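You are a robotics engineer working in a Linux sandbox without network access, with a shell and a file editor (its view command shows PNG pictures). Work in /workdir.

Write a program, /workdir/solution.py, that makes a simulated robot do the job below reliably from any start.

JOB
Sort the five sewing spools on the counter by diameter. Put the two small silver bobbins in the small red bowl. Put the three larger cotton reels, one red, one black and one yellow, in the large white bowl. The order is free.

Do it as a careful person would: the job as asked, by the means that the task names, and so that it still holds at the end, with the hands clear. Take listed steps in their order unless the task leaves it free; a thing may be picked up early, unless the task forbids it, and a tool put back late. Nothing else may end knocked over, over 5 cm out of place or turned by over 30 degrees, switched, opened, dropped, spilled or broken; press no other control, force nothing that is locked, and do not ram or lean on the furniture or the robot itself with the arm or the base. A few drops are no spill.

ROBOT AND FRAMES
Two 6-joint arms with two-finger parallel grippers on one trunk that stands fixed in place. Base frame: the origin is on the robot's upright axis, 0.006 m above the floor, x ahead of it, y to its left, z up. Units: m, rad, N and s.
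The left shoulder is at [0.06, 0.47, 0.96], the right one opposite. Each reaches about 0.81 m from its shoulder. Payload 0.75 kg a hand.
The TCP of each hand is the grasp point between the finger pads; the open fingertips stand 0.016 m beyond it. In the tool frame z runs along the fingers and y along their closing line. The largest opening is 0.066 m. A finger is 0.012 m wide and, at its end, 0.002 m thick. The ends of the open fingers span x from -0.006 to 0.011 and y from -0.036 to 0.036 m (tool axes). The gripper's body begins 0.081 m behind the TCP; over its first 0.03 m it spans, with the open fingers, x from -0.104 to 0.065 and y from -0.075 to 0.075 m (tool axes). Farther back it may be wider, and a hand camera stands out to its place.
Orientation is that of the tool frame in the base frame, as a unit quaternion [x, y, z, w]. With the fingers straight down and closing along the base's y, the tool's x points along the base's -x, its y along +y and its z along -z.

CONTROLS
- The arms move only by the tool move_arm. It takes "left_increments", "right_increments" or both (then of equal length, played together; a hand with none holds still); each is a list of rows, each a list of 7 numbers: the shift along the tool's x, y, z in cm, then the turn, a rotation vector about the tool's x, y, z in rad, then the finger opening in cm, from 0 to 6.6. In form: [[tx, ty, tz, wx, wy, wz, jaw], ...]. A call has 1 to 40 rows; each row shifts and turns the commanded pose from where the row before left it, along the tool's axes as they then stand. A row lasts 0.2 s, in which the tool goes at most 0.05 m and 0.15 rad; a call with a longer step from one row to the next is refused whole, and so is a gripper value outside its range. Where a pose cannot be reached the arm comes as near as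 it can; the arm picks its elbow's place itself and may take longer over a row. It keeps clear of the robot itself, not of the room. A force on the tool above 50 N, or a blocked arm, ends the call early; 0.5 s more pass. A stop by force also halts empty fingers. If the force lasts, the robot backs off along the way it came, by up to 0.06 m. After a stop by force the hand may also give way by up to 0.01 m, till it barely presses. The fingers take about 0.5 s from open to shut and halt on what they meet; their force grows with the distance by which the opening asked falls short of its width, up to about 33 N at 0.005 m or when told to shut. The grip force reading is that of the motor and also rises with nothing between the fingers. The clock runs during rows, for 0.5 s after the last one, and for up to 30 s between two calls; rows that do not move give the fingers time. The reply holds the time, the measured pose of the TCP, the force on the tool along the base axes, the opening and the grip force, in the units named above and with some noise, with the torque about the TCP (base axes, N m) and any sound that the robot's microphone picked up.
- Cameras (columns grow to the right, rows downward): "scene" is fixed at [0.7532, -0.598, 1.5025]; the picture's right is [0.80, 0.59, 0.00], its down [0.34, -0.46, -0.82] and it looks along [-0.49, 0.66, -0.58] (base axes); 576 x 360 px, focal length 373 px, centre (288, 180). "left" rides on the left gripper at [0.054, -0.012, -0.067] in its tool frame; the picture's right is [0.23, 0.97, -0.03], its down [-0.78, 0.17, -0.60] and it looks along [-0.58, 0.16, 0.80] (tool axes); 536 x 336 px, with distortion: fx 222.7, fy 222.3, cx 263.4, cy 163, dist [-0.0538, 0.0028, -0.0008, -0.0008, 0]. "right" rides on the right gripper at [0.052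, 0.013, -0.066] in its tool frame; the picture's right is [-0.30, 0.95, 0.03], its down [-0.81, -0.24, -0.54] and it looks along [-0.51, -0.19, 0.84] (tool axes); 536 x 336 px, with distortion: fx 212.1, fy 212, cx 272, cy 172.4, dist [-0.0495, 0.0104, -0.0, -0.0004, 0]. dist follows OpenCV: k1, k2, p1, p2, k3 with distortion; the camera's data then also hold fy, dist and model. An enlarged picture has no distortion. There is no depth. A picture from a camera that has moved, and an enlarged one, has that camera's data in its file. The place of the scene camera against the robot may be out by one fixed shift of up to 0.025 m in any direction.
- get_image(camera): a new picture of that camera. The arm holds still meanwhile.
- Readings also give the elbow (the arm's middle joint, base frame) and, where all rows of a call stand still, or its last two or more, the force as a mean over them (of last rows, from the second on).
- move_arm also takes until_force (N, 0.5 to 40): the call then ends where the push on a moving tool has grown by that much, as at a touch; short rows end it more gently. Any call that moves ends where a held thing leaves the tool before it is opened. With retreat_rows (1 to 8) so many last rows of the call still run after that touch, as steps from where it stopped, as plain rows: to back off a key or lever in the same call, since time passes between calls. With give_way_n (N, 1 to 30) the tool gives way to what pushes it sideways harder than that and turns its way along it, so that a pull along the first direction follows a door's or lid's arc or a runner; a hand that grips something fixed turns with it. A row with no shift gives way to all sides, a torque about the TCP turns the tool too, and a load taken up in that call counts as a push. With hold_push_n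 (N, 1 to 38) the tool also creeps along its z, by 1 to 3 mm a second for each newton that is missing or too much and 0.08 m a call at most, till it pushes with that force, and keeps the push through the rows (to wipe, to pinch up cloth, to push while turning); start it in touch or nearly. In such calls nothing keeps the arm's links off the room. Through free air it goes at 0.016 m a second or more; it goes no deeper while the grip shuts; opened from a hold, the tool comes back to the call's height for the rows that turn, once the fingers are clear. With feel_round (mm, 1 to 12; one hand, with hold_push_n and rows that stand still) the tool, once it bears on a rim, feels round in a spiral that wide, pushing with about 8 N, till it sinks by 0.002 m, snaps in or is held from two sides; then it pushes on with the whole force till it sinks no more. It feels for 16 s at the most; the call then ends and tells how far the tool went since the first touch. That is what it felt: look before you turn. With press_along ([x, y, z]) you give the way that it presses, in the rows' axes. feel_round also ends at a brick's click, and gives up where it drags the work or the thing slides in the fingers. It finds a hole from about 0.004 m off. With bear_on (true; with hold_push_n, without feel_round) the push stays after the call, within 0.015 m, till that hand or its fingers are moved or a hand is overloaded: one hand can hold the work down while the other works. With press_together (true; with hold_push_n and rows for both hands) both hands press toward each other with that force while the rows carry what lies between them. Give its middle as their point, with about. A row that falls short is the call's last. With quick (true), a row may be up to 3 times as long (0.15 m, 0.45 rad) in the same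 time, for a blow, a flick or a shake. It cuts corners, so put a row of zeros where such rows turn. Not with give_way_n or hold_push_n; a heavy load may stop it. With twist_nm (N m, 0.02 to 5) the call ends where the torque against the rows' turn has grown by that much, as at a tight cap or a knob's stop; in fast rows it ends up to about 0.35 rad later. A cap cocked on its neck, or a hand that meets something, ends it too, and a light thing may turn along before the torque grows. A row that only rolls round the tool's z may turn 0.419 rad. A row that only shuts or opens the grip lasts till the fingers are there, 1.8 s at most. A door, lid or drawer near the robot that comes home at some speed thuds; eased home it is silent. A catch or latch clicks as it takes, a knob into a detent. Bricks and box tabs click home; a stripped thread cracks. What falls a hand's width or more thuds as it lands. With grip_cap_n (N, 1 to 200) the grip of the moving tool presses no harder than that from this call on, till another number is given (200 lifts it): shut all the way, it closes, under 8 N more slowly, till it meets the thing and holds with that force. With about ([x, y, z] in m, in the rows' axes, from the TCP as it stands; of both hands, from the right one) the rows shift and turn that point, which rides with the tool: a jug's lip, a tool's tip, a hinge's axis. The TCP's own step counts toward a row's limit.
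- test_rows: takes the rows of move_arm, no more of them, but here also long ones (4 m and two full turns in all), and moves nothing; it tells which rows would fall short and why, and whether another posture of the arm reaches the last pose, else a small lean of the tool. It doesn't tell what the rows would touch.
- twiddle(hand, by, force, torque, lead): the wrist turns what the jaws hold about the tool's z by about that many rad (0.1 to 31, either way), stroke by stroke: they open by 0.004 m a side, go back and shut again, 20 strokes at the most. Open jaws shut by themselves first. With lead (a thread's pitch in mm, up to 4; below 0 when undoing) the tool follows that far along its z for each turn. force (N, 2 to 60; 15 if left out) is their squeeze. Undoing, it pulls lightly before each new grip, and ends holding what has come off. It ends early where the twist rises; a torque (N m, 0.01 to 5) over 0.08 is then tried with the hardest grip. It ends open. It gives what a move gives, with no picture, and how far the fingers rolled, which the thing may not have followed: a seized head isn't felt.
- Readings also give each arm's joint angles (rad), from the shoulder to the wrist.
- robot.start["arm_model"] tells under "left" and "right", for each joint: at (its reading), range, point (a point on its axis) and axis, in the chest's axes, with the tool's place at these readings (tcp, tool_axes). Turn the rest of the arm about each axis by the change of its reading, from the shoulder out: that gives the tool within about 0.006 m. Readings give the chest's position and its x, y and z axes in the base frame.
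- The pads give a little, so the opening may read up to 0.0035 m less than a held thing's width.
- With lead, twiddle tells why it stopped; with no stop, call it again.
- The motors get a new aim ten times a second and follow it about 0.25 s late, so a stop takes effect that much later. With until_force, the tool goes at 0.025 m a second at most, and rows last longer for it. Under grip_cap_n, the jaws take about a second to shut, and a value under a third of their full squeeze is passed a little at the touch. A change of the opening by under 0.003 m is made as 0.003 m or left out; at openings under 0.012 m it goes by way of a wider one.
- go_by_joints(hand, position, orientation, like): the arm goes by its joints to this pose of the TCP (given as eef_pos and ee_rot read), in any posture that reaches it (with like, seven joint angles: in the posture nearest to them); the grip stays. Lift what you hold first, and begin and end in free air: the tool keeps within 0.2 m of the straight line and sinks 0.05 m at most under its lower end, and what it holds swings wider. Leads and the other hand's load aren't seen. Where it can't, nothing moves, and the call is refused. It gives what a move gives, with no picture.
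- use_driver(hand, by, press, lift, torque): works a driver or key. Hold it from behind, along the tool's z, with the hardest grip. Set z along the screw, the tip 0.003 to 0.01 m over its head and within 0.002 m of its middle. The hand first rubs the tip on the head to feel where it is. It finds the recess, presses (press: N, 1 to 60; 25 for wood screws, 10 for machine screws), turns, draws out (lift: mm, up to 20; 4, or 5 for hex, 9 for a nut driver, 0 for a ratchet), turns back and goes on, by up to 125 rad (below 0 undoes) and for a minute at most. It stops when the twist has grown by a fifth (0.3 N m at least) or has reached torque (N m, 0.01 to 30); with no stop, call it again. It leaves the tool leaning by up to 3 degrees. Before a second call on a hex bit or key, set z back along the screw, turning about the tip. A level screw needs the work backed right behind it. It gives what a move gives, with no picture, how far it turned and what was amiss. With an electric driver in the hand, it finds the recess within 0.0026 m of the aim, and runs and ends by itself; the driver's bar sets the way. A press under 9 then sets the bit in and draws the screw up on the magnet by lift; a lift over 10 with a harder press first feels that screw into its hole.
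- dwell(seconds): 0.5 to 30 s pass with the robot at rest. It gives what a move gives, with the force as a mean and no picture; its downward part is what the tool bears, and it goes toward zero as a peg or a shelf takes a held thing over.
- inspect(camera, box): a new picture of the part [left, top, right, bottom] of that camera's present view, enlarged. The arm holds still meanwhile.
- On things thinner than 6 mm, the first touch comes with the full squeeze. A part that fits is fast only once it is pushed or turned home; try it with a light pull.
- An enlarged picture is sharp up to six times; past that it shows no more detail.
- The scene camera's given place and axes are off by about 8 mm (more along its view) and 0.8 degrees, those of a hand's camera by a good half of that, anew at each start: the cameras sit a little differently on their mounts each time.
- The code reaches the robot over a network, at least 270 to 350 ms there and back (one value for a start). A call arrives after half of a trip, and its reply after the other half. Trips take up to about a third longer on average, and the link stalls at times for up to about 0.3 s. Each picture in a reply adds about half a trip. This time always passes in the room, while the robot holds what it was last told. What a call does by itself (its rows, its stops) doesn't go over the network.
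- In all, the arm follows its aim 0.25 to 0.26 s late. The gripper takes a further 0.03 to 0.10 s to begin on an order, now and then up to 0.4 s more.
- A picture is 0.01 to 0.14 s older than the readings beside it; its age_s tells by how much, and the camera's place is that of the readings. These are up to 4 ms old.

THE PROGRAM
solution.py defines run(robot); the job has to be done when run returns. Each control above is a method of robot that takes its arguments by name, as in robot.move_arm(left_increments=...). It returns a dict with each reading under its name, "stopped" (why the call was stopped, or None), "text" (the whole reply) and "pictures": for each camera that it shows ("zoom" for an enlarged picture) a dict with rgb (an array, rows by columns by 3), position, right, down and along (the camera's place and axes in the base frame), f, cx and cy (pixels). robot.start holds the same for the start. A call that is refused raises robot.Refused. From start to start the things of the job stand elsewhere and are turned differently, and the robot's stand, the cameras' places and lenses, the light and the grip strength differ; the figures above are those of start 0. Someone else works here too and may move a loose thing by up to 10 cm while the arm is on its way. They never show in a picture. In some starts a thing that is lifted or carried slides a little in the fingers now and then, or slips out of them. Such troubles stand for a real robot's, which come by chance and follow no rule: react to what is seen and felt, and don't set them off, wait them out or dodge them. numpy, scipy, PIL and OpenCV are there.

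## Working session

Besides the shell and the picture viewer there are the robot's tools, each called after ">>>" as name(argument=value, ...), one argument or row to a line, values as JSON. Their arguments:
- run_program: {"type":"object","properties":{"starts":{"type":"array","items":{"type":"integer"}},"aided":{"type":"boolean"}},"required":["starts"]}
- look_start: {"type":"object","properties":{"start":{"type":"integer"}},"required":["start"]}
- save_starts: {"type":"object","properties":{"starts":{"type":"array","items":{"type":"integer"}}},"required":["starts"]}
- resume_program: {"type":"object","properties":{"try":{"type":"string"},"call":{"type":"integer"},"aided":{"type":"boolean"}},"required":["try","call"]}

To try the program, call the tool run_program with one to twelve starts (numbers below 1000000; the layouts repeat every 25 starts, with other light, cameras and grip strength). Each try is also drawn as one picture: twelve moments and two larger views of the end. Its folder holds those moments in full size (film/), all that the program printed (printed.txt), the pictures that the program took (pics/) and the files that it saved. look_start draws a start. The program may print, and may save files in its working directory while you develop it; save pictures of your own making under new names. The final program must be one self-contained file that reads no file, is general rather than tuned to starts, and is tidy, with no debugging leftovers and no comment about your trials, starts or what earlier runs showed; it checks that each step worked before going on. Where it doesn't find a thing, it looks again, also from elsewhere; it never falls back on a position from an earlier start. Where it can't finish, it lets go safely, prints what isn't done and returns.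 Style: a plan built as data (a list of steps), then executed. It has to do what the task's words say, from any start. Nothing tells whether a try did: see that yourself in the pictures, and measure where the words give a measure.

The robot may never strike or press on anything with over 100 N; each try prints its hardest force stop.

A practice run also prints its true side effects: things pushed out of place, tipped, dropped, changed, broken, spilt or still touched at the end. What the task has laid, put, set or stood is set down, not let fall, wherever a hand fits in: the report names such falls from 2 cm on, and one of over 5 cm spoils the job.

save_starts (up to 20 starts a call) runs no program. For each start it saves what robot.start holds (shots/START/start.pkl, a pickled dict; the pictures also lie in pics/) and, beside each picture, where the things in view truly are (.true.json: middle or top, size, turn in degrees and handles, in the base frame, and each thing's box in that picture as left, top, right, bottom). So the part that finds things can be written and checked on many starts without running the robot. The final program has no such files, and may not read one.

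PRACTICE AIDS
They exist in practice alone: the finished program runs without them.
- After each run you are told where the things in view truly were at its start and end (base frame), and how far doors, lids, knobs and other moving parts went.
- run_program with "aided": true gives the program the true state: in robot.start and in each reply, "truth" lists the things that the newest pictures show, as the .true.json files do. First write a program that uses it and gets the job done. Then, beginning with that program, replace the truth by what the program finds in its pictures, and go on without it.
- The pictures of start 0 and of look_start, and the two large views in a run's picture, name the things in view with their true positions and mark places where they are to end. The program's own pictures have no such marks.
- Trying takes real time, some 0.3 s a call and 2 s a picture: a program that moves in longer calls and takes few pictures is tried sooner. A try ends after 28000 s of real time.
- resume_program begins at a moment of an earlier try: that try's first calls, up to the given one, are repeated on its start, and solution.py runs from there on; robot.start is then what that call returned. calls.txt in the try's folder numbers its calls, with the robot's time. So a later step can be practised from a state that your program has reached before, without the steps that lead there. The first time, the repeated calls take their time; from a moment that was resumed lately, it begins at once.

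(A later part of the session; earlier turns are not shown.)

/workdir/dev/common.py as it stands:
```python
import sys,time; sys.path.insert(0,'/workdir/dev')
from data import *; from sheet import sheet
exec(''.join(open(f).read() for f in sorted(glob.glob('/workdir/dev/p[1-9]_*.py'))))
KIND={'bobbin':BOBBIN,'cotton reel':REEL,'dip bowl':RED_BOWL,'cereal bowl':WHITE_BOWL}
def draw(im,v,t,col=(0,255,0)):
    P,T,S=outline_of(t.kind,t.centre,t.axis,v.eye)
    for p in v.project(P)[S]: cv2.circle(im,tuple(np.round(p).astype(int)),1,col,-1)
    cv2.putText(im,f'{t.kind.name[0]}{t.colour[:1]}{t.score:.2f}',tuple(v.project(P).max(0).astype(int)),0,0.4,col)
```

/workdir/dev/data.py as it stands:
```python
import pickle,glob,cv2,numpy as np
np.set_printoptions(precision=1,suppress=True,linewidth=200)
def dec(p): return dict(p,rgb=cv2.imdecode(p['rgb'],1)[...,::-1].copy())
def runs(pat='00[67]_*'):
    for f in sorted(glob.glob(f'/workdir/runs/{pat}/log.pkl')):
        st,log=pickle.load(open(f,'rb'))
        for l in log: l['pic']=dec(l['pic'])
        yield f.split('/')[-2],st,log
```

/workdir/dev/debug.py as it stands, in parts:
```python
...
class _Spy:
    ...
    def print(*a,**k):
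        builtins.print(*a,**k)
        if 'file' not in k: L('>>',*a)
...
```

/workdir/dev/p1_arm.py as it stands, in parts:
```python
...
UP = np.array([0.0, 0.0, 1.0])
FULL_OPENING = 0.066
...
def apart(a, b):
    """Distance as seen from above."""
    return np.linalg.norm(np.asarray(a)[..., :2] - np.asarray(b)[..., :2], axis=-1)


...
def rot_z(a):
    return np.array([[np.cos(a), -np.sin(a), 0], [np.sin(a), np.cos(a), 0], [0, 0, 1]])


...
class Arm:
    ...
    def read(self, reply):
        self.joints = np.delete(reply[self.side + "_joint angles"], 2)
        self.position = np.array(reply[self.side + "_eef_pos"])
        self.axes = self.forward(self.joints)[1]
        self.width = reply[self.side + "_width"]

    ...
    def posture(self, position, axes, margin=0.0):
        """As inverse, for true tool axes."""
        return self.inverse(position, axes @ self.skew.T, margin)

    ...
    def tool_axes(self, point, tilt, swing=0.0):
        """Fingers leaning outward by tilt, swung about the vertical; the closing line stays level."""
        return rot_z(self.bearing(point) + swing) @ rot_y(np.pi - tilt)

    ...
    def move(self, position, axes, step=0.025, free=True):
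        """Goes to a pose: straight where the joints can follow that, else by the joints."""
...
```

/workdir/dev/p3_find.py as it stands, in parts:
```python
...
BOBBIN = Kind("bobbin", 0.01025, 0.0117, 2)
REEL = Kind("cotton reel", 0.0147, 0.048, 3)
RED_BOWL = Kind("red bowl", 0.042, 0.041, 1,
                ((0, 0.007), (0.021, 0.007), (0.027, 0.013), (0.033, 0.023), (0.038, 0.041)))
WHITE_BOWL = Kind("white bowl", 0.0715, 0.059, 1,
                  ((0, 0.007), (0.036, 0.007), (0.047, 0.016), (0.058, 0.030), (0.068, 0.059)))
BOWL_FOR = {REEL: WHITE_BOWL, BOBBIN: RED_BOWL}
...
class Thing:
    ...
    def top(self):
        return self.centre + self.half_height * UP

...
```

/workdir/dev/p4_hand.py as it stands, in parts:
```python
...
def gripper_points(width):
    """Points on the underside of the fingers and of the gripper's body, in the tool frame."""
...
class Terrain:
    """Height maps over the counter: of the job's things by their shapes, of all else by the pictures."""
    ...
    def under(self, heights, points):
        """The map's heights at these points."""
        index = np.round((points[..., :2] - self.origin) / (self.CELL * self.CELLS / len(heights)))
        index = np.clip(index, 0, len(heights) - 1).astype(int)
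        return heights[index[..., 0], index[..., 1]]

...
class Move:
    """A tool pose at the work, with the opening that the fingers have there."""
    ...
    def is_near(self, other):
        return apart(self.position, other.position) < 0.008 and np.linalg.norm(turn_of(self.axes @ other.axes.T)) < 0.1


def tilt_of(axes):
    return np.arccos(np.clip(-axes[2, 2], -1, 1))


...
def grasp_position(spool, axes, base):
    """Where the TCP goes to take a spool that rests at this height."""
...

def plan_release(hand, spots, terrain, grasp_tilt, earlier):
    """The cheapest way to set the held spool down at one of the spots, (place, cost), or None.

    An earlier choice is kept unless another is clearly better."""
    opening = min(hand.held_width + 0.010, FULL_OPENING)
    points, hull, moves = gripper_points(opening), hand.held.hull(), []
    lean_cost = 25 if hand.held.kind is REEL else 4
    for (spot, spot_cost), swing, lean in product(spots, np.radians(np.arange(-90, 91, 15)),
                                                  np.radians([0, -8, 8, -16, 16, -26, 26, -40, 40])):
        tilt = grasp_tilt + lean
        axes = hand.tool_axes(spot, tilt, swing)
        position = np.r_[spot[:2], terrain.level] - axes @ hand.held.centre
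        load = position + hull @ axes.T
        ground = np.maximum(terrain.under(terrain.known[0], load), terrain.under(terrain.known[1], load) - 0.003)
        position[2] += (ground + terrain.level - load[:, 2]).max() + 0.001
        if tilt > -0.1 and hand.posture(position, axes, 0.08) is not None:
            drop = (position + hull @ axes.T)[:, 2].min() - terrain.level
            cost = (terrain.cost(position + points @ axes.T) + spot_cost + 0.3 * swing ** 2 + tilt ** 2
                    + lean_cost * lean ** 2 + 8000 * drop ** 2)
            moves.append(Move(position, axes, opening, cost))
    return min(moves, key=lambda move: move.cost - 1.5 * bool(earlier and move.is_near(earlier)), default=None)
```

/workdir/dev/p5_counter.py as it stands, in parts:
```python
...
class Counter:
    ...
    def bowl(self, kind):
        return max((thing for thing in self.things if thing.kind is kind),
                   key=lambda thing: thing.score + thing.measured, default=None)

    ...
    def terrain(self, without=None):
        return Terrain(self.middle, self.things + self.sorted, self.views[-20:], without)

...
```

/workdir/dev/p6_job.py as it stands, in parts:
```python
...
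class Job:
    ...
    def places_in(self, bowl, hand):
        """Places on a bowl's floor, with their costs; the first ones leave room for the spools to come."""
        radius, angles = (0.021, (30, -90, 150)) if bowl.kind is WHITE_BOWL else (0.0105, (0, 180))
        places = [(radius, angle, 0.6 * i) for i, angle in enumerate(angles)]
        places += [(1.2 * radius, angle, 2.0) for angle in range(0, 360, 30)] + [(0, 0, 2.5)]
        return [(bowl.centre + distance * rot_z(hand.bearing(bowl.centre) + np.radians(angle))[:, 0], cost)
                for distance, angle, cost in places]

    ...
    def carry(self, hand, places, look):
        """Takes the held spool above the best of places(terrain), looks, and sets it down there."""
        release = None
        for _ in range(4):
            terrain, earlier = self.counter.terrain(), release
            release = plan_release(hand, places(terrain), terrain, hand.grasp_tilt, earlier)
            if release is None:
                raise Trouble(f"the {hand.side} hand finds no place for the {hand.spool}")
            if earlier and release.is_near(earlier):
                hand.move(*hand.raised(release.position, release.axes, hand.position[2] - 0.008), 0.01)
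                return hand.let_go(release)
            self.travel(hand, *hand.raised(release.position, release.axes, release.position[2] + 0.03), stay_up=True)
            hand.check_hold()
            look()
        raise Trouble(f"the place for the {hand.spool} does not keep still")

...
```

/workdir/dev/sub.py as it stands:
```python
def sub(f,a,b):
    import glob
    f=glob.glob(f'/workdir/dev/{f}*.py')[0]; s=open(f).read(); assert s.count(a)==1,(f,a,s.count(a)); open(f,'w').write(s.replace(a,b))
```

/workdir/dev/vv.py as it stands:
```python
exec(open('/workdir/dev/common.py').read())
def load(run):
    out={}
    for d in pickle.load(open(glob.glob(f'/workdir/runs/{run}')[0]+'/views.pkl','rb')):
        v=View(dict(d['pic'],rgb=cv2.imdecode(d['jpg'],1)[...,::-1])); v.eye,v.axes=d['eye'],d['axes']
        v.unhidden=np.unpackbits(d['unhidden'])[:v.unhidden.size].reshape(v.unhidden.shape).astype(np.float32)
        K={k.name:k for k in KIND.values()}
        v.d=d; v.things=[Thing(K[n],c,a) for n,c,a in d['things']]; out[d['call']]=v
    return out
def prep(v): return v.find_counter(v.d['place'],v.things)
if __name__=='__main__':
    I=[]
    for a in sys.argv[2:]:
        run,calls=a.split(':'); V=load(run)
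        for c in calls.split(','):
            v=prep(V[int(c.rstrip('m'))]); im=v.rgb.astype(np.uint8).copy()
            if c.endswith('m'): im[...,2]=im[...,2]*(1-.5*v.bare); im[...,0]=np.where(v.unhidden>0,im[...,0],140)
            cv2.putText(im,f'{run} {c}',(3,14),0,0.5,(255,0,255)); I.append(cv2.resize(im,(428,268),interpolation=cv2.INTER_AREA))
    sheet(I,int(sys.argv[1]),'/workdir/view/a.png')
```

```bash
cd /workdir; for s in 4 8 10; do echo == $s; grep -B2 '>> Plan' runs/011_start$s/log.txt | cut -c1-250; grep 'in bowl' runs/011_start$s/log.txt | cut -c1-250; done; python3 dev/vv.py 3 011_start3:136,237,238,242,243,288,221,209m,211,124,125,231 2>&1 | tail -1
```

```text
== 4
[21 48s]   seen cot [ 533. -110.  944.] s0.89 err[-0.1  7.   0.3] t0 level 919.9 skew [-2.9  2.5  0.4]
[21 48s]   grasp tilt 10 swing 10 open 53 cost 0.07 at [ 534. -109.  961.]
[25 55s] >> Planning anew: the black cotton reel is not where it was.
--
[51 111s]   seen cot [505. -83. 939.] s0.96 err[ 0.3  4.3 -5. ] t0 level 915.6 skew [ 1.1 -1.7 -0.7]
[51 111s]   grasp tilt 60 swing 30 open 53 cost 2.58 at [505. -83. 954.]
[56 121s] >> Planning anew: the yellow cotton reel is not where it was.
--
[159 355s]   in bowl: cot [551.  62. 946.] s0.87 err[ 4.7  8.5 -5.3] t0 | cot [576.  42. 945.] s0.66 err[ 6.2  9.  -6.2] t0
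[159 355s] PICK right cot [ 684. -147.  941.] s0.8 left None
[164 369s] >> Planning anew: the red cotton reel is not where it was.
--
[209 472s]   seen whi [550.  44. 947.] s0.98 err[ 1.2  8.7 -1.7] t0 level 916.8 skew [-0.6 -1.9 -4.8]
[210 472s]   in bowl: cot [552.  61. 944.] s0.92 err[ 4.7  5.6 -6.6] t0 | cot [550.  27. 942.] s0.87 err[ 6.8  4.1 -9.1] t0 | cot [574.  41. 945.] s0.66 err[ 3.   7.9 -6.2] t0 UNSEEN
[210 472s] >> Planning anew: the yellow cotton reel is not seen in the white bowl.
[210 472s] PICK left cot [689. 214. 943.] s0.66 e left None
[214 482s] >> Planning anew: the yellow cotton reel is not where it was.
--
[265 589s]   seen red [ 489. -399.  941.] s0.98 err[0.9 1.2 0.6] t0 level 920.0 skew [-3.4  2.9 -0.1]
[266 589s]   in bowl: bob [ 500. -398.  946.] s0.87 err[0.8 1.3 1.5] t0 | bob [ 501. -402.  934.] s0.92 err[1.4 0.5 0.7] t0 UNSEEN
[266 589s] >> Planning anew: the bobbin is not seen in the red bowl.
[9 15s]   in bowl: 
[15 29s]   in bowl: 
[110 241s]   in bowl: cot [579.  39. 942.] s0.87 err[ 9.1  6.7 -9.4] t0
[159 355s]   in bowl: cot [551.  62. 946.] s0.87 err[ 4.7  8.5 -5.3] t0 | cot [576.  42. 945.] s0.66 err[ 6.2  9.  -6.2] t0
[210 472s]   in bowl: cot [552.  61. 944.] s0.92 err[ 4.7  5.6 -6.6] t0 | cot [550.  27. 942.] s0.87 err[ 6.8  4.1 -9.1] t0 | cot [574.  41. 945.] s0.66 err[ 3.   7.9 -6.2] t0 UNSEEN
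[240 539s]   in bowl: bob [ 501. -403.  934.] s0.92 err[ 1.2 -0.   0.7] t0
[266 589s]   in bowl: bob [ 500. -398.  946.] s0.87 err[0.8 1.3 1.5] t0 | bob [ 501. -402.  934.] s0.92 err[1.4 0.5 0.7] t0 UNSEEN
[280 620s]   in bowl: cot [552.  60. 945.] s0.91 err[ 5.3  5.  -6. ] t0 | cot [550.  26. 942.] s0.88 err[ 7.4  3.2 -8.7] t0 | cot [574.  40. 945.] s0.66 err[ 3.5  7.5 -6.2] t0 UNSEEN
[285 633s]   in bowl: bob [ 498. -397.  950.] s0.83 err[-1.2  1.9  5.1] t0 | bob [ 501. -402.  934.] s0.92 err[1.3 1.  0.7] t0 UNSEEN
== 8
[165 337s]   seen red [ 461. -207.  938.] s0.98 err[ 2.   2.4 -0.2] t0 level 917.7 skew [-0.6  0.4 -0.2]
[166 337s]   in bowl: bob [ 457. -208.  936.] s0.68 err[-0.2  1.4  5.1] t4 | bob [ 468. -198.  931.] s0.95 err[-0.5  0.7  0.2] t0 UNSEEN
[166 337s] >> Planning anew: the bobbin is not seen in the red bowl.
--
[201 431s]   known: whi [407. 405. 947.] s0.98 err[-4.9  6.   0.2] t0 | red [ 468. -204.  938.] s0.98 err[8.9 4.7 0.2] t0 | red [537. 575. 937.] s0.73 err[ 77.9 784.4  -0.9] t0 | bob [640. -45. 924.] s0.67 err[170.9 153.6  -7.5] t0
[201 431s] PICK right bob [640. -45. 924.] s0.67 e right None
[206 444s] >> Planning anew: the bobbin is not where it was.
[10 17s]   in bowl: 
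[16 28s]   in bowl: 
[42 79s]   in bowl: cot [437. 405. 946.] s0.84 err[ 2.7  1.8 -3. ] t0
[69 134s]   in bowl: cot [409. 382. 948.] s0.85 err[ 2.2  1.5 -1.5] t0 | cot [436. 406. 946.] s0.81 err[ 2.2  2.7 -3.3] t0
[94 187s]   in bowl: cot [396. 411. 948.] s0.82 err[ 0.2  0.6 -1.3] t0 | cot [409. 381. 948.] s0.79 err[ 1.1  1.4 -1.2] t0 | cot [438. 402. 945.] s0.63 err[ 2.6  2.2 -3.9] t0
[142 290s]   in bowl: bob [ 469. -199.  931.] s0.95 err[2.2 1.  0.2] t0
[166 337s]   in bowl: bob [ 457. -208.  936.] s0.68 err[-0.2  1.4  5.1] t4 | bob [ 468. -198.  931.] s0.95 err[-0.5  0.7  0.2] t0 UNSEEN
[180 364s]   in bowl: cot [409. 381. 948.] s0.91 err[ 1.1  0.7 -1.2] t0 | cot [396. 411. 948.] s0.86 err[ 0.4  0.8 -0.9] t0 | cot [438. 402. 945.] s0.63 err[ 2.7  2.3 -3.9] t0 UNSEEN
[185 375s]   in bowl: bob [ 457. -208.  936.] s0.67 err[0.4 0.8 5.4] t4 | bob [ 469. -199.  931.] s0.95 err[0.2 0.  0.2] t0 UNSEEN
== 10
[71 161s]   in bowl: cot [ 602. -308.  947.] s0.85 err[ 4.2 -0.2 -4.1] t0 | cot [ 584. -345.  949.] s0.80 err[ 0.  -1.  -1.8] t0
[71 161s] PICK right cot [ 376. -654.  936.] s0.9 None None
[75 171s] >> Planning anew: the yellow cotton reel is not where it was.
--
[147 333s]   seen red [ 204. -645.  940.] s0.97 err[-5.  -2.  -0.4] t0 level 920.5 skew [-3.4  0.2 -4.9]
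[148 333s]   in bowl: bob [ 211. -654.  944.] s0.87 err[-4.1 -1.9 -1.1] t0 | bob [ 211. -654.  932.] s0.93 err[ -3.8  -1.6 -12.7] t0 UNSEEN
[148 333s] >> Planning anew: the bobbin is not seen in the red bowl.
[13 27s]   in bowl: 
[18 39s]   in bowl: 
[47 102s]   in bowl: cot [ 601. -307.  948.] s0.86 err[ 3.1  1.3 -3.5] t0
[71 161s]   in bowl: cot [ 602. -308.  947.] s0.85 err[ 4.2 -0.2 -4.1] t0 | cot [ 584. -345.  949.] s0.80 err[ 0.  -1.  -1.8] t0
[100 228s]   in bowl: cot [ 564. -319.  950.] s0.88 err[ 1.7  0.2 -0.9] t0 | cot [ 587. -347.  949.] s0.79 err[ 1.9 -1.2 -2.1] t0 | cot [ 600. -309.  950.] s0.69 err[ 0.2 -0.9 -0.9] t0
[124 283s]   in bowl: bob [ 208. -654.  932.] s0.93 err[-7.7 -3.5 -0.7] t0
[148 333s]   in bowl: bob [ 211. -654.  944.] s0.87 err[-4.1 -1.9 -1.1] t0 | bob [ 211. -654.  932.] s0.93 err[ -3.8  -1.6 -12.7] t0 UNSEEN
[162 367s]   in bowl: cot [ 587. -344.  949.] s0.80 err[ 1.7  2.4 -2.1] t0 | cot [ 562. -316.  951.] s0.79 err[-0.2  2.7  0.2] t0 | cot [ 597. -306.  953.] s0.76 err[-3.3  2.3  1.9] t0
[166 385s]   in bowl: bob [ 210. -654.  944.] s0.89 err[-5.4 -1.8 -0.5] t0 | bob [ 210. -653.  932.] s0.93 err[ -4.9  -1.3 -12.7] t0 UNSEEN
KeyError: 209
```

```bash
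cd /workdir; python3 dev/vv.py 3 011_start3:136,237,238,243,288,221,211,125 011_start4:54,55,210 011_start8:166; grep -e seen -e grasp -e release -e took -e settled runs/011_start4/log.txt | cut -c1-130 | head -70
```

```text
[8 15s]   seen red [ 489. -404.  939.] s0.98 err[ 4.  -2.5 -0.6] t0 level 918.9 skew [-1.8  1.2 -0. ]
[14 29s]   seen whi [546.  41. 946.] s0.97 err[-2.   6.2 -2.6] t0 level 916.9 skew [ 0.7 -1.3 -0.3]
[21 48s]   seen cot [ 533. -110.  944.] s0.89 err[-0.1  7.   0.3] t0 level 919.9 skew [-2.9  2.5  0.4]
[21 48s]   grasp tilt 10 swing 10 open 53 cost 0.07 at [ 534. -109.  961.]
[29 62s]   seen cot [ 603. -213.  942.] s0.96 err[ 0.3  6.3 -2.3] t0 level 918.9 skew [-3.   2.7  0.5]
[29 62s]   grasp tilt 15 swing 0 open 53 cost 0.14 at [ 604. -212.  959.]
[32 68s]   seen cot [ 603. -212.  945.] s0.96 err[-0.1  7.5  1.2] t0 level 919.7 skew [-3.2  2.7 -0.2]
[35 76s]   settled [ 1.6 -1.4  3.2] [ 0.1 -0.  -0. ]
[37 81s]   took 25.9 [ 5.5  0.  13.4]
[37 81s]   release tilt 15 swing 0 open 36 cost 3.97 at [503. -76. 959.]
[40 85s]   release tilt 15 swing 0 open 36 cost 3.97 at [503. -76. 959.]
[43 91s]   settled [ 1.6 -0.8 -0.5] [ 0.3 -0.5 -0.2]
[51 111s]   seen cot [505. -83. 939.] s0.96 err[ 0.3  4.3 -5. ] t0 level 915.6 skew [ 1.1 -1.7 -0.7]
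[51 111s]   grasp tilt 60 swing 30 open 53 cost 2.58 at [505. -83. 954.]
[61 137s]   seen cot [ 471. -166.  943.] s0.95 err[-0.2  5.7 -0.9] t0 level 919.5 skew [-3.3  2.7 -0.3]
[61 137s]   grasp tilt 5 swing 0 open 53 cost 0.04 at [ 473. -165.  960.]
[64 143s]   seen cot [ 471. -165.  944.] s0.95 err[-0.4  7.  -0.1] t0 level 919.6 skew [-3.4  2.7 -0.6]
[66 150s]   settled [-0.6  0.6  0.9] [ 0.3 -0.1  0.2]
[68 154s]   took 25.9 [ 2.5 -0.  13.2]
[68 154s]   release tilt 5 swing 0 open 36 cost 4.12 at [461. -37. 958.]
[71 159s]   release tilt 5 swing 0 open 36 cost 4.39 at [461. -37. 958.]
[74 167s]   settled [ 0.2 -0.2 -1.5] [-0.  -0.2 -0.2]
[82 185s]   seen cot [462. -42. 940.] s0.95 err[-0.5  5.3 -3.9] t0 level 915.9 skew [ 1.1 -1.8 -0.7]
[82 185s]   grasp tilt 40 swing 40 open 53 cost 1.12 at [462. -42. 957.]
[85 192s]   seen cot [471. -35. 942.] s0.95 err[ 7.8 11.6 -2.2] t0 level 916.6 skew [-1.6 -1.7 -6.5]
[85 192s]   grasp tilt 35 swing 30 open 53 cost 0.85 at [471. -35. 959.]
[88 200s]   seen cot [470. -38. 941.] s0.95 err[ 6.9  9.3 -3.1] t0 level 916.6 skew [-1.5 -1.6 -6.7]
[90 207s]   settled [-1.1  0.3 -0. ] [-0.3  0.1  0.2]
[92 211s]   took 25.9 [ 8.5  0.  12.7]
[92 211s]   release tilt 35 swing 15 open 36 cost 0.93 at [575.  52. 964.]
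[96 216s]   seen whi [552.  40. 947.] s0.97 err[ 3.7  4.6 -1.7] t0 level 916.6 skew [-1.3 -1.6 -6.2]
[96 216s]   release tilt 35 swing 15 open 36 cost 0.90 at [572.  36. 964.]
[99 222s]   seen whi [555.  39. 948.] s0.97 err[ 6.8  3.7 -1. ] t0 level 916.7 skew [-1.3 -1.7 -6.3]
[99 222s]   release tilt 35 swing 15 open 36 cost 0.90 at [575.  35. 964.]
[102 230s]   settled [ 1.5  0.5 -0.5] [-0.1  0.   0.2]
[109 241s]   seen whi [552.  44. 948.] s0.98 err[ 3.   9.1 -1.4] t0 level 916.9 skew [-1.2 -1.8 -6. ]
[115 255s]   seen cot [ 677. -150.  946.] s0.94 err[-3.4  8.5  2.1] t0 level 919.8 skew [-3.5  2.9 -0.5]
[115 255s]   grasp tilt 40 swing 20 open 53 cost 4.78 at [ 676. -150.  963.]
[118 263s]   seen cot [ 674. -152.  943.] s0.94 err[-6.3  6.1 -0.9] t0 level 919.7 skew [-3.3  2.9  0.4]
[120 271s]   settled [-0.3  0.8 -0.7] [ 0.1 -0.   0.1]
[122 276s]   took 25.9 [11.9 -0.  11.9]
[122 276s]   release tilt 40 swing 0 open 36 cost 3.37 at [458. -48. 962.]
[125 282s]   release tilt 40 swing -30 open 36 cost 3.59 at [458. -40. 962.]
[127 287s]   release tilt 40 swing -30 open 36 cost 3.59 at [458. -40. 962.]
[130 294s]   settled [2.1 0.8 4.8] [ 0.6 -1.2  0.1]
[138 313s]   seen cot [475. -48. 939.] s0.95 err[ 6.4 10.7 -4.8] t0 level 916.6 skew [-1.3 -1.8 -6. ]
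[138 313s]   grasp tilt 45 swing 30 open 53 cost 1.62 at [475. -48. 955.]
[141 320s]   seen cot [478. -49. 941.] s0.95 err[ 9.3  9.7 -3.2] t0 level 916.7 skew [-1.5 -1.8 -6.3]
[143 327s]   settled [ 0.6 -1.  -0.3] [0.1 0.  0. ]
[145 332s]   took 25.8 [13.   0.   9.9]
[145 332s]   release tilt 37 swing 0 open 36 cost 3.97 at [548.  68. 966.]
[149 337s]   seen whi [553.  40. 947.] s0.98 err[ 3.6  4.7 -2.4] t0 level 916.7 skew [-1.4 -1.8 -6. ]
[149 337s]   release tilt 37 swing 0 open 36 cost 5.33 at [548.  61. 968.]
[151 344s]   settled [-1.   0.4 -0.7] [ 0.2 -0.  -0.1]
[158 355s]   seen whi [552.  45. 948.] s0.98 err[ 3.4  9.8 -1.5] t0 level 916.8 skew [-1.3 -1.8 -5.8]
[167 378s]   seen cot [503. -79. 944.] s0.96 err[-2.   7.8  0.4] t0 level 919.8 skew [-3.3  2.9  0.3]
[167 378s]   grasp tilt 10 swing 0 open 53 cost 0.06 at [504. -78. 961.]
[170 384s]   seen cot [503. -78. 944.] s0.96 err[-2.4  8.8  0. ] t0 level 919.8 skew [-3.3  2.9  0.2]
[172 392s]   settled [ 1.2 -0.1  0.9] [-0.2 -0.1 -0.3]
[174 396s]   took 25.9 [ 6.3  0.  17.5]
[174 396s]   release tilt 10 swing 0 open 36 cost 2.80 at [461. -40. 963.]
[177 400s]   release tilt 10 swing 0 open 36 cost 2.54 at [469. -48. 963.]
[179 404s]   release tilt 10 swing 0 open 36 cost 2.54 at [469. -48. 963.]
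[181 409s]   settled [ 0.7 -1.1 -1. ] [-0.1 -0.1  0.1]
[189 427s]   seen cot [477. -50. 940.] s0.96 err[ 6.8 10.9 -3.7] t0 level 916.7 skew [-1.4 -1.9 -6. ]
[189 427s]   grasp tilt 35 swing 20 open 43 cost 1.53 at [477. -50. 957.]
[192 434s]   seen cot [477. -52. 940.] s0.97 err[ 6.8  9.  -3.6] t0 level 916.8 skew [-1.2 -1.9 -6. ]
[195 443s]   settled [ 0.7 -1.  -0.6] [0.2 0.2 0.1]
[197 446s]   took 25.9 [10.3  0.  12.8]
[197 446s]   release tilt 43 swing -45 open 36 cost 9.27 at [526.  38. 986.]
```

View /workdir/view/a.png

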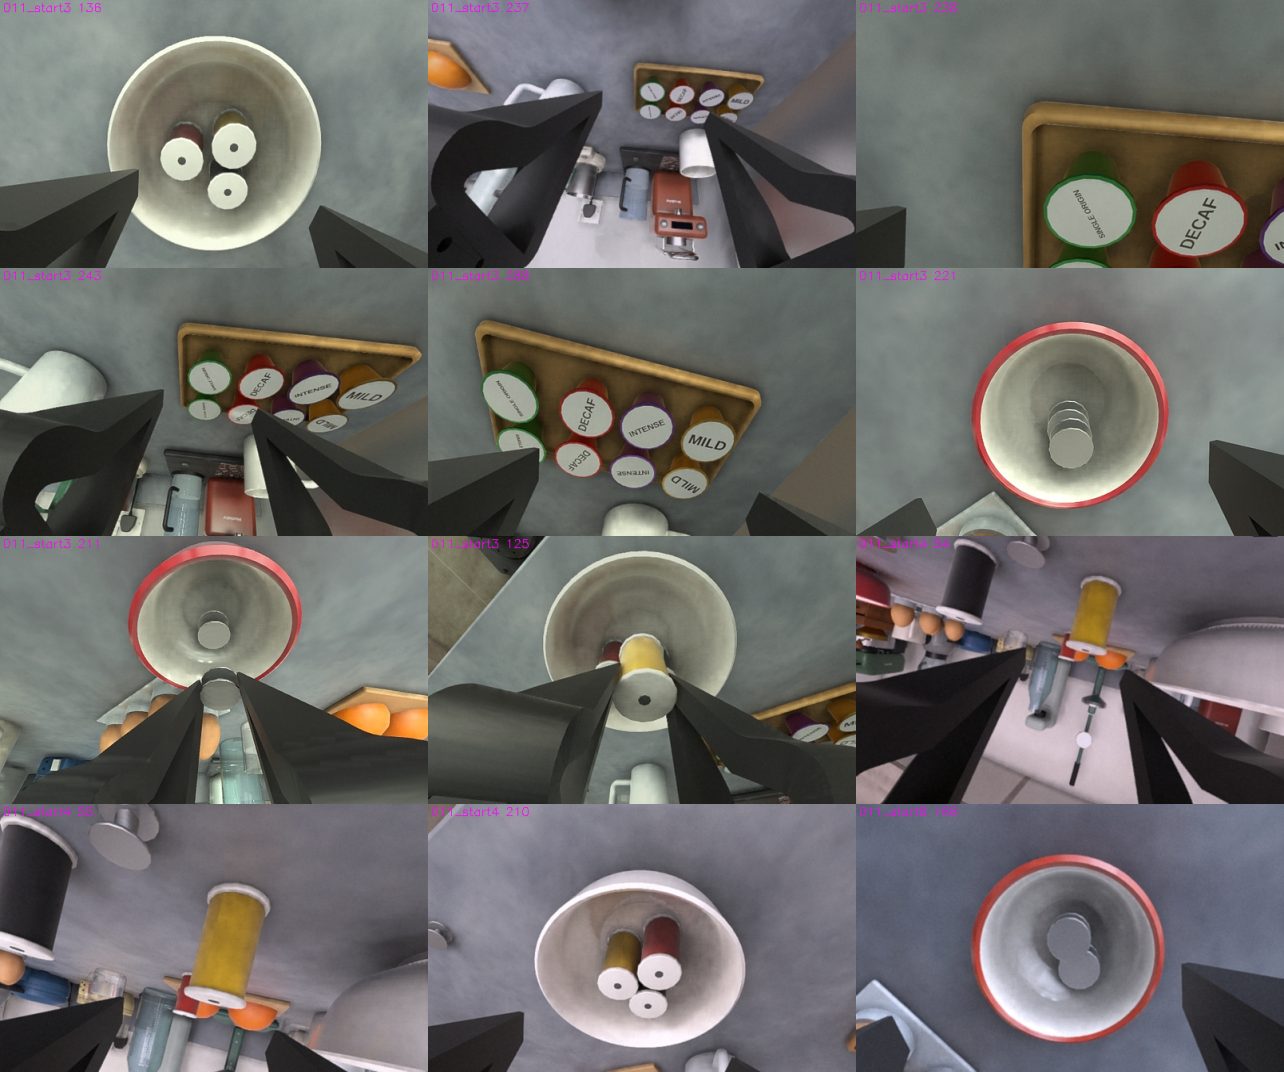

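```bash
cd /workdir; cat > dev/t_rel.py <<'E'
exec(open('/workdir/dev/common.py').read())
class R: start=pickle.load(open('/workdir/shots/0/start.pkl','rb'))
job=Job(R); h=job.hands[0]; lv=0.91
def clear(P,things):
    out=[]
    for t in things:
        r=apart(P,t.centre); z=P[:,2]-lv
        if t.kind.inside:
            pr=np.array(t.kind.inside+((t.kind.radius,t.kind.height),)); pr=np.vstack([np.linspace(a,b,20) for a,b in zip(pr,pr[1:])])
            d=np.hypot(r[:,None]-pr[:,0],z[:,None]-pr[:,1]).min(1)*np.where((z<np.interp(r,*pr.T))&(r<t.kind.radius),-1,1)
        else:
            a,b=r-t.kind.radius,P[:,2]-t.top[2]; d=np.where((a<0)&(b<0),np.maximum(a,b),np.hypot(np.maximum(a,0),np.maximum(b,0)))
        out.append(round(d.min()*1000))
    return out
for kind,cases in((REEL,[(.4,0),(.5,15),(.5,35),(.58,15),(.62,25),(.66,30),(.7,40),(.72,45),(.5,45)]),(BOBBIN,[(.3,0),(.4,10),(.5,5),(.5,25),(.58,15),(.63,25),(.68,35)])):
  for d,tl in cases:
    bk=BOWL_FOR[kind]; b=Thing(bk,np.r_[(h.shoulder+d*rot_z(-.7)[:,0])[:2],lv+bk.height/2],UP); T=[b]; s=f'{kind.name[:3]} d{d} t{tl}:'
    for i in range(kind.count):
        sp=Thing(kind,np.r_[.4,0,lv+kind.height/2],UP); ax=h.tool_axes(sp.centre,np.radians(tl)); p=grasp_position(sp,ax,lv)
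        h.held=replace(sp,centre=ax.T@(sp.centre-p),axis=ax.T@UP); h.held_width=0.026 if kind is REEL else 0.02; h.grasp_tilt=np.radians(tl)
        ter=Terrain(np.r_[b.centre[:2],lv],T,[],None); t0=time.time(); m=plan_release(h,job.places_in(b,h),ter,None); t0=time.time()-t0
        if m is None: s+=' None'; break
        c=m.position+m.axes@h.held.centre; o=rot_z(.7)@(c-b.centre)
        s+=f" | r{np.hypot(*o[:2])*1000:.0f}@{np.degrees(np.arctan2(o[1],o[0])):.0f} z{(c[2]-kind.height/2-lv-.007)*1000:.0f} t{np.degrees(tilt_of(m.axes)):.0f} s{np.degrees(np.arctan2(-m.axes[0,1],m.axes[1,1])+.7):.0f} c{m.cost:.1f} {clear(m.position+gripper_points(m.opening)@m.axes.T,T)}"
        T.append(Thing(kind,np.r_[c[:2],lv+.007+kind.height/2],UP))
    print(s,round(t0,1))
E
cd dev; python3 - <<'E'
from sub import sub
s=open('p4_hand.py').read(); i=s.index('def plan_release')
open('p4_hand.py','w').write(s[:i]+'''def plan_release(hand, spots, terrain, earlier):
    """The cheapest way to set the held spool down at one of the spots, (place, cost), or None.

    An earlier choice is kept unless another is clearly better."""
    opening = min(hand.held_width + (0.009 if hand.held.kind is REEL else 0.007), FULL_OPENING)
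    points, hull, moves = gripper_points(opening), hand.held.hull(), []
    lean_cost = 25 if hand.held.kind is REEL else 4
    for (spot, spot_cost), swing, lean in product(spots, np.radians(np.arange(-90, 91, 15)),
                                                  np.radians([0, -8, 8, -16, 16, -26, 26, -40, 40])):
        tilt = hand.grasp_tilt + lean
        axes = hand.tool_axes(spot, tilt, swing)
        position = np.r_[spot[:2], terrain.level] - axes @ hand.held.centre
        load = position + hull @ axes.T
        rise = (terrain.under(terrain.known[0], load) + terrain.level - load[:, 2]).max() + 0.001
        position, perch = position + rise * UP, load[:, 2].min() + rise - terrain.level
        if tilt > -0.25 and hand.posture(position, axes, 0.06) is not None:
            cost = (0.6 * terrain.cost(position + points @ axes.T) + spot_cost + 0.3 * swing ** 2 + tilt ** 2
                    + lean_cost * lean ** 2 + 400 * max(perch - 0.009, 0))
            moves.append(Move(position, axes, opening, cost))
    return min(moves, key=lambda move: move.cost - 1.5 * bool(earlier and move.is_near(earlier)), default=None)
''')
sub('p6','terrain, hand.grasp_tilt, earlier)','terrain, earlier)')
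sub('p6','''        radius, angles = (0.021, (30, -90, 150)) if bowl.kind is WHITE_BOWL else (0.0105, (0, 180))
        places = [(radius, angle, 0.6 * i) for i, angle in enumerate(angles)]
        places += [(1.2 * radius, angle, 2.0) for angle in range(0, 360, 30)] + [(0, 0, 2.5)]
''','''        places = ([(0.021, 30, 0), (0.021, -90, 1), (0.021, 150, 2)] if bowl.kind is WHITE_BOWL
                  else [(0.013, 0, 0), (0.011, 180, 2)])
        places += [(places[0][0] + 0.001, angle, 3) for angle in range(0, 360, 30)] + [(0, 0, 4)]
''')
sub('p3','((0, 0.007), (0.021, 0.007), (0.027, 0.013), (0.033, 0.023), (0.038, 0.041))','((0, 0.007), (0.024, 0.007), (0.029, 0.013), (0.034, 0.023), (0.038, 0.041))')
sub('p3','(0.036, 0.007), (0.047','(0.037, 0.007), (0.047')
E
cd ..; python3 dev/t_rel.py
```

```text
cot d0.4 t0: | r21@30 z1 t0 s16 c0.0 [17] | r21@-90 z1 t0 s42 c1.3 [12, 11] | r21@150 z1 t0 s-28 c2.7 [20, 8, 7] 0.2
cot d0.5 t15: | r21@30 z1 t15 s1 c0.1 [17] | r21@-90 z1 t15 s43 c1.4 [8, 13] | r21@150 z3 t23 s-29 c2.9 [11, 10, 9] 0.3
cot d0.5 t35: | r21@30 z1 t35 s16 c0.4 [12] | r21@-90 z3 t27 s43 c2.3 [6, 9] | r22@150 z1 t35 s-29 c4.4 [4, 7, 6] 0.3
cot d0.58 t15: | r21@30 z1 t15 s1 c0.1 [17] | r21@-90 z1 t15 s43 c1.4 [8, 13] | r21@150 z3 t23 s-29 c2.9 [11, 10, 9] 0.2
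cot d0.62 t25: | r21@30 z1 t25 s1 c0.2 [17] | r21@-90 z1 t25 s43 c1.8 [5, 12] | r21@150 z1 t25 s-29 c3.0 [9, 8, 7] 0.1
cot d0.66 t30: | r21@30 z3 t38 s16 c0.9 [9] | r21@150 z1 t30 s1 c2.7 [4, 17] | r21@-90 z3 t38 s-2 c9.4 [2, -1, -8] 0.1
cot d0.7 t40: | r21@-90 z1 t40 s-2 c2.7 [0] | r21@150 z1 t40 s-29 c4.0 [3, 5] | r21@30 z3 t48 s16 c8.0 [-3, -7, -3] 0.1
cot d0.72 t45: | r21@-90 z1 t45 s-17 c4.1 [0] | r22@150 z1 t45 s-29 c5.3 [0, 5] | r21@30 z3 t53 s16 c8.9 [-5, -9, -3] 0.1
cot d0.5 t45: | r21@30 z3 t37 s16 c0.9 [11] | r21@-90 z3 t37 s73 c3.2 [3, 9] | r21@150 z3 t37 s-29 c5.3 [6, 4, 3] 0.3
bob d0.3 t0: | r13@-0 z4 t16 s-0 c1.2 [4] | r11@180 z2 t8 s0 c3.2 [3, 11] 0.2
bob d0.4 t10: | r13@0 z2 t18 s0 c1.4 [4] | r11@-180 z4 t6 s0 c3.2 [3, 11] 0.2
bob d0.5 t5: | r13@0 z2 t13 s0 c1.3 [3] | r11@-180 z4 t11 s0 c3.1 [5, 11] 0.2
bob d0.5 t25: | r13@0 z2 t17 s0 c1.4 [4] | r11@-180 z5 t1 s0 c3.8 [3, 11] 0.2
bob d0.58 t15: | r13@-0 z2 t23 s0 c1.4 [4] | r13@-0 z14 t23 s0 c4.8 [9, 5] 0.2
bob d0.63 t25: | r13@-0 z1 t25 s0 c1.6 [3] | r13@-0 z13 t25 s0 c4.8 [9, 5] 0.1
bob d0.68 t35: | r13@-0 z1 t35 s0 c4.0 [-2] | r13@-0 z13 t35 s0 c5.1 [6, 4] 0.1
```

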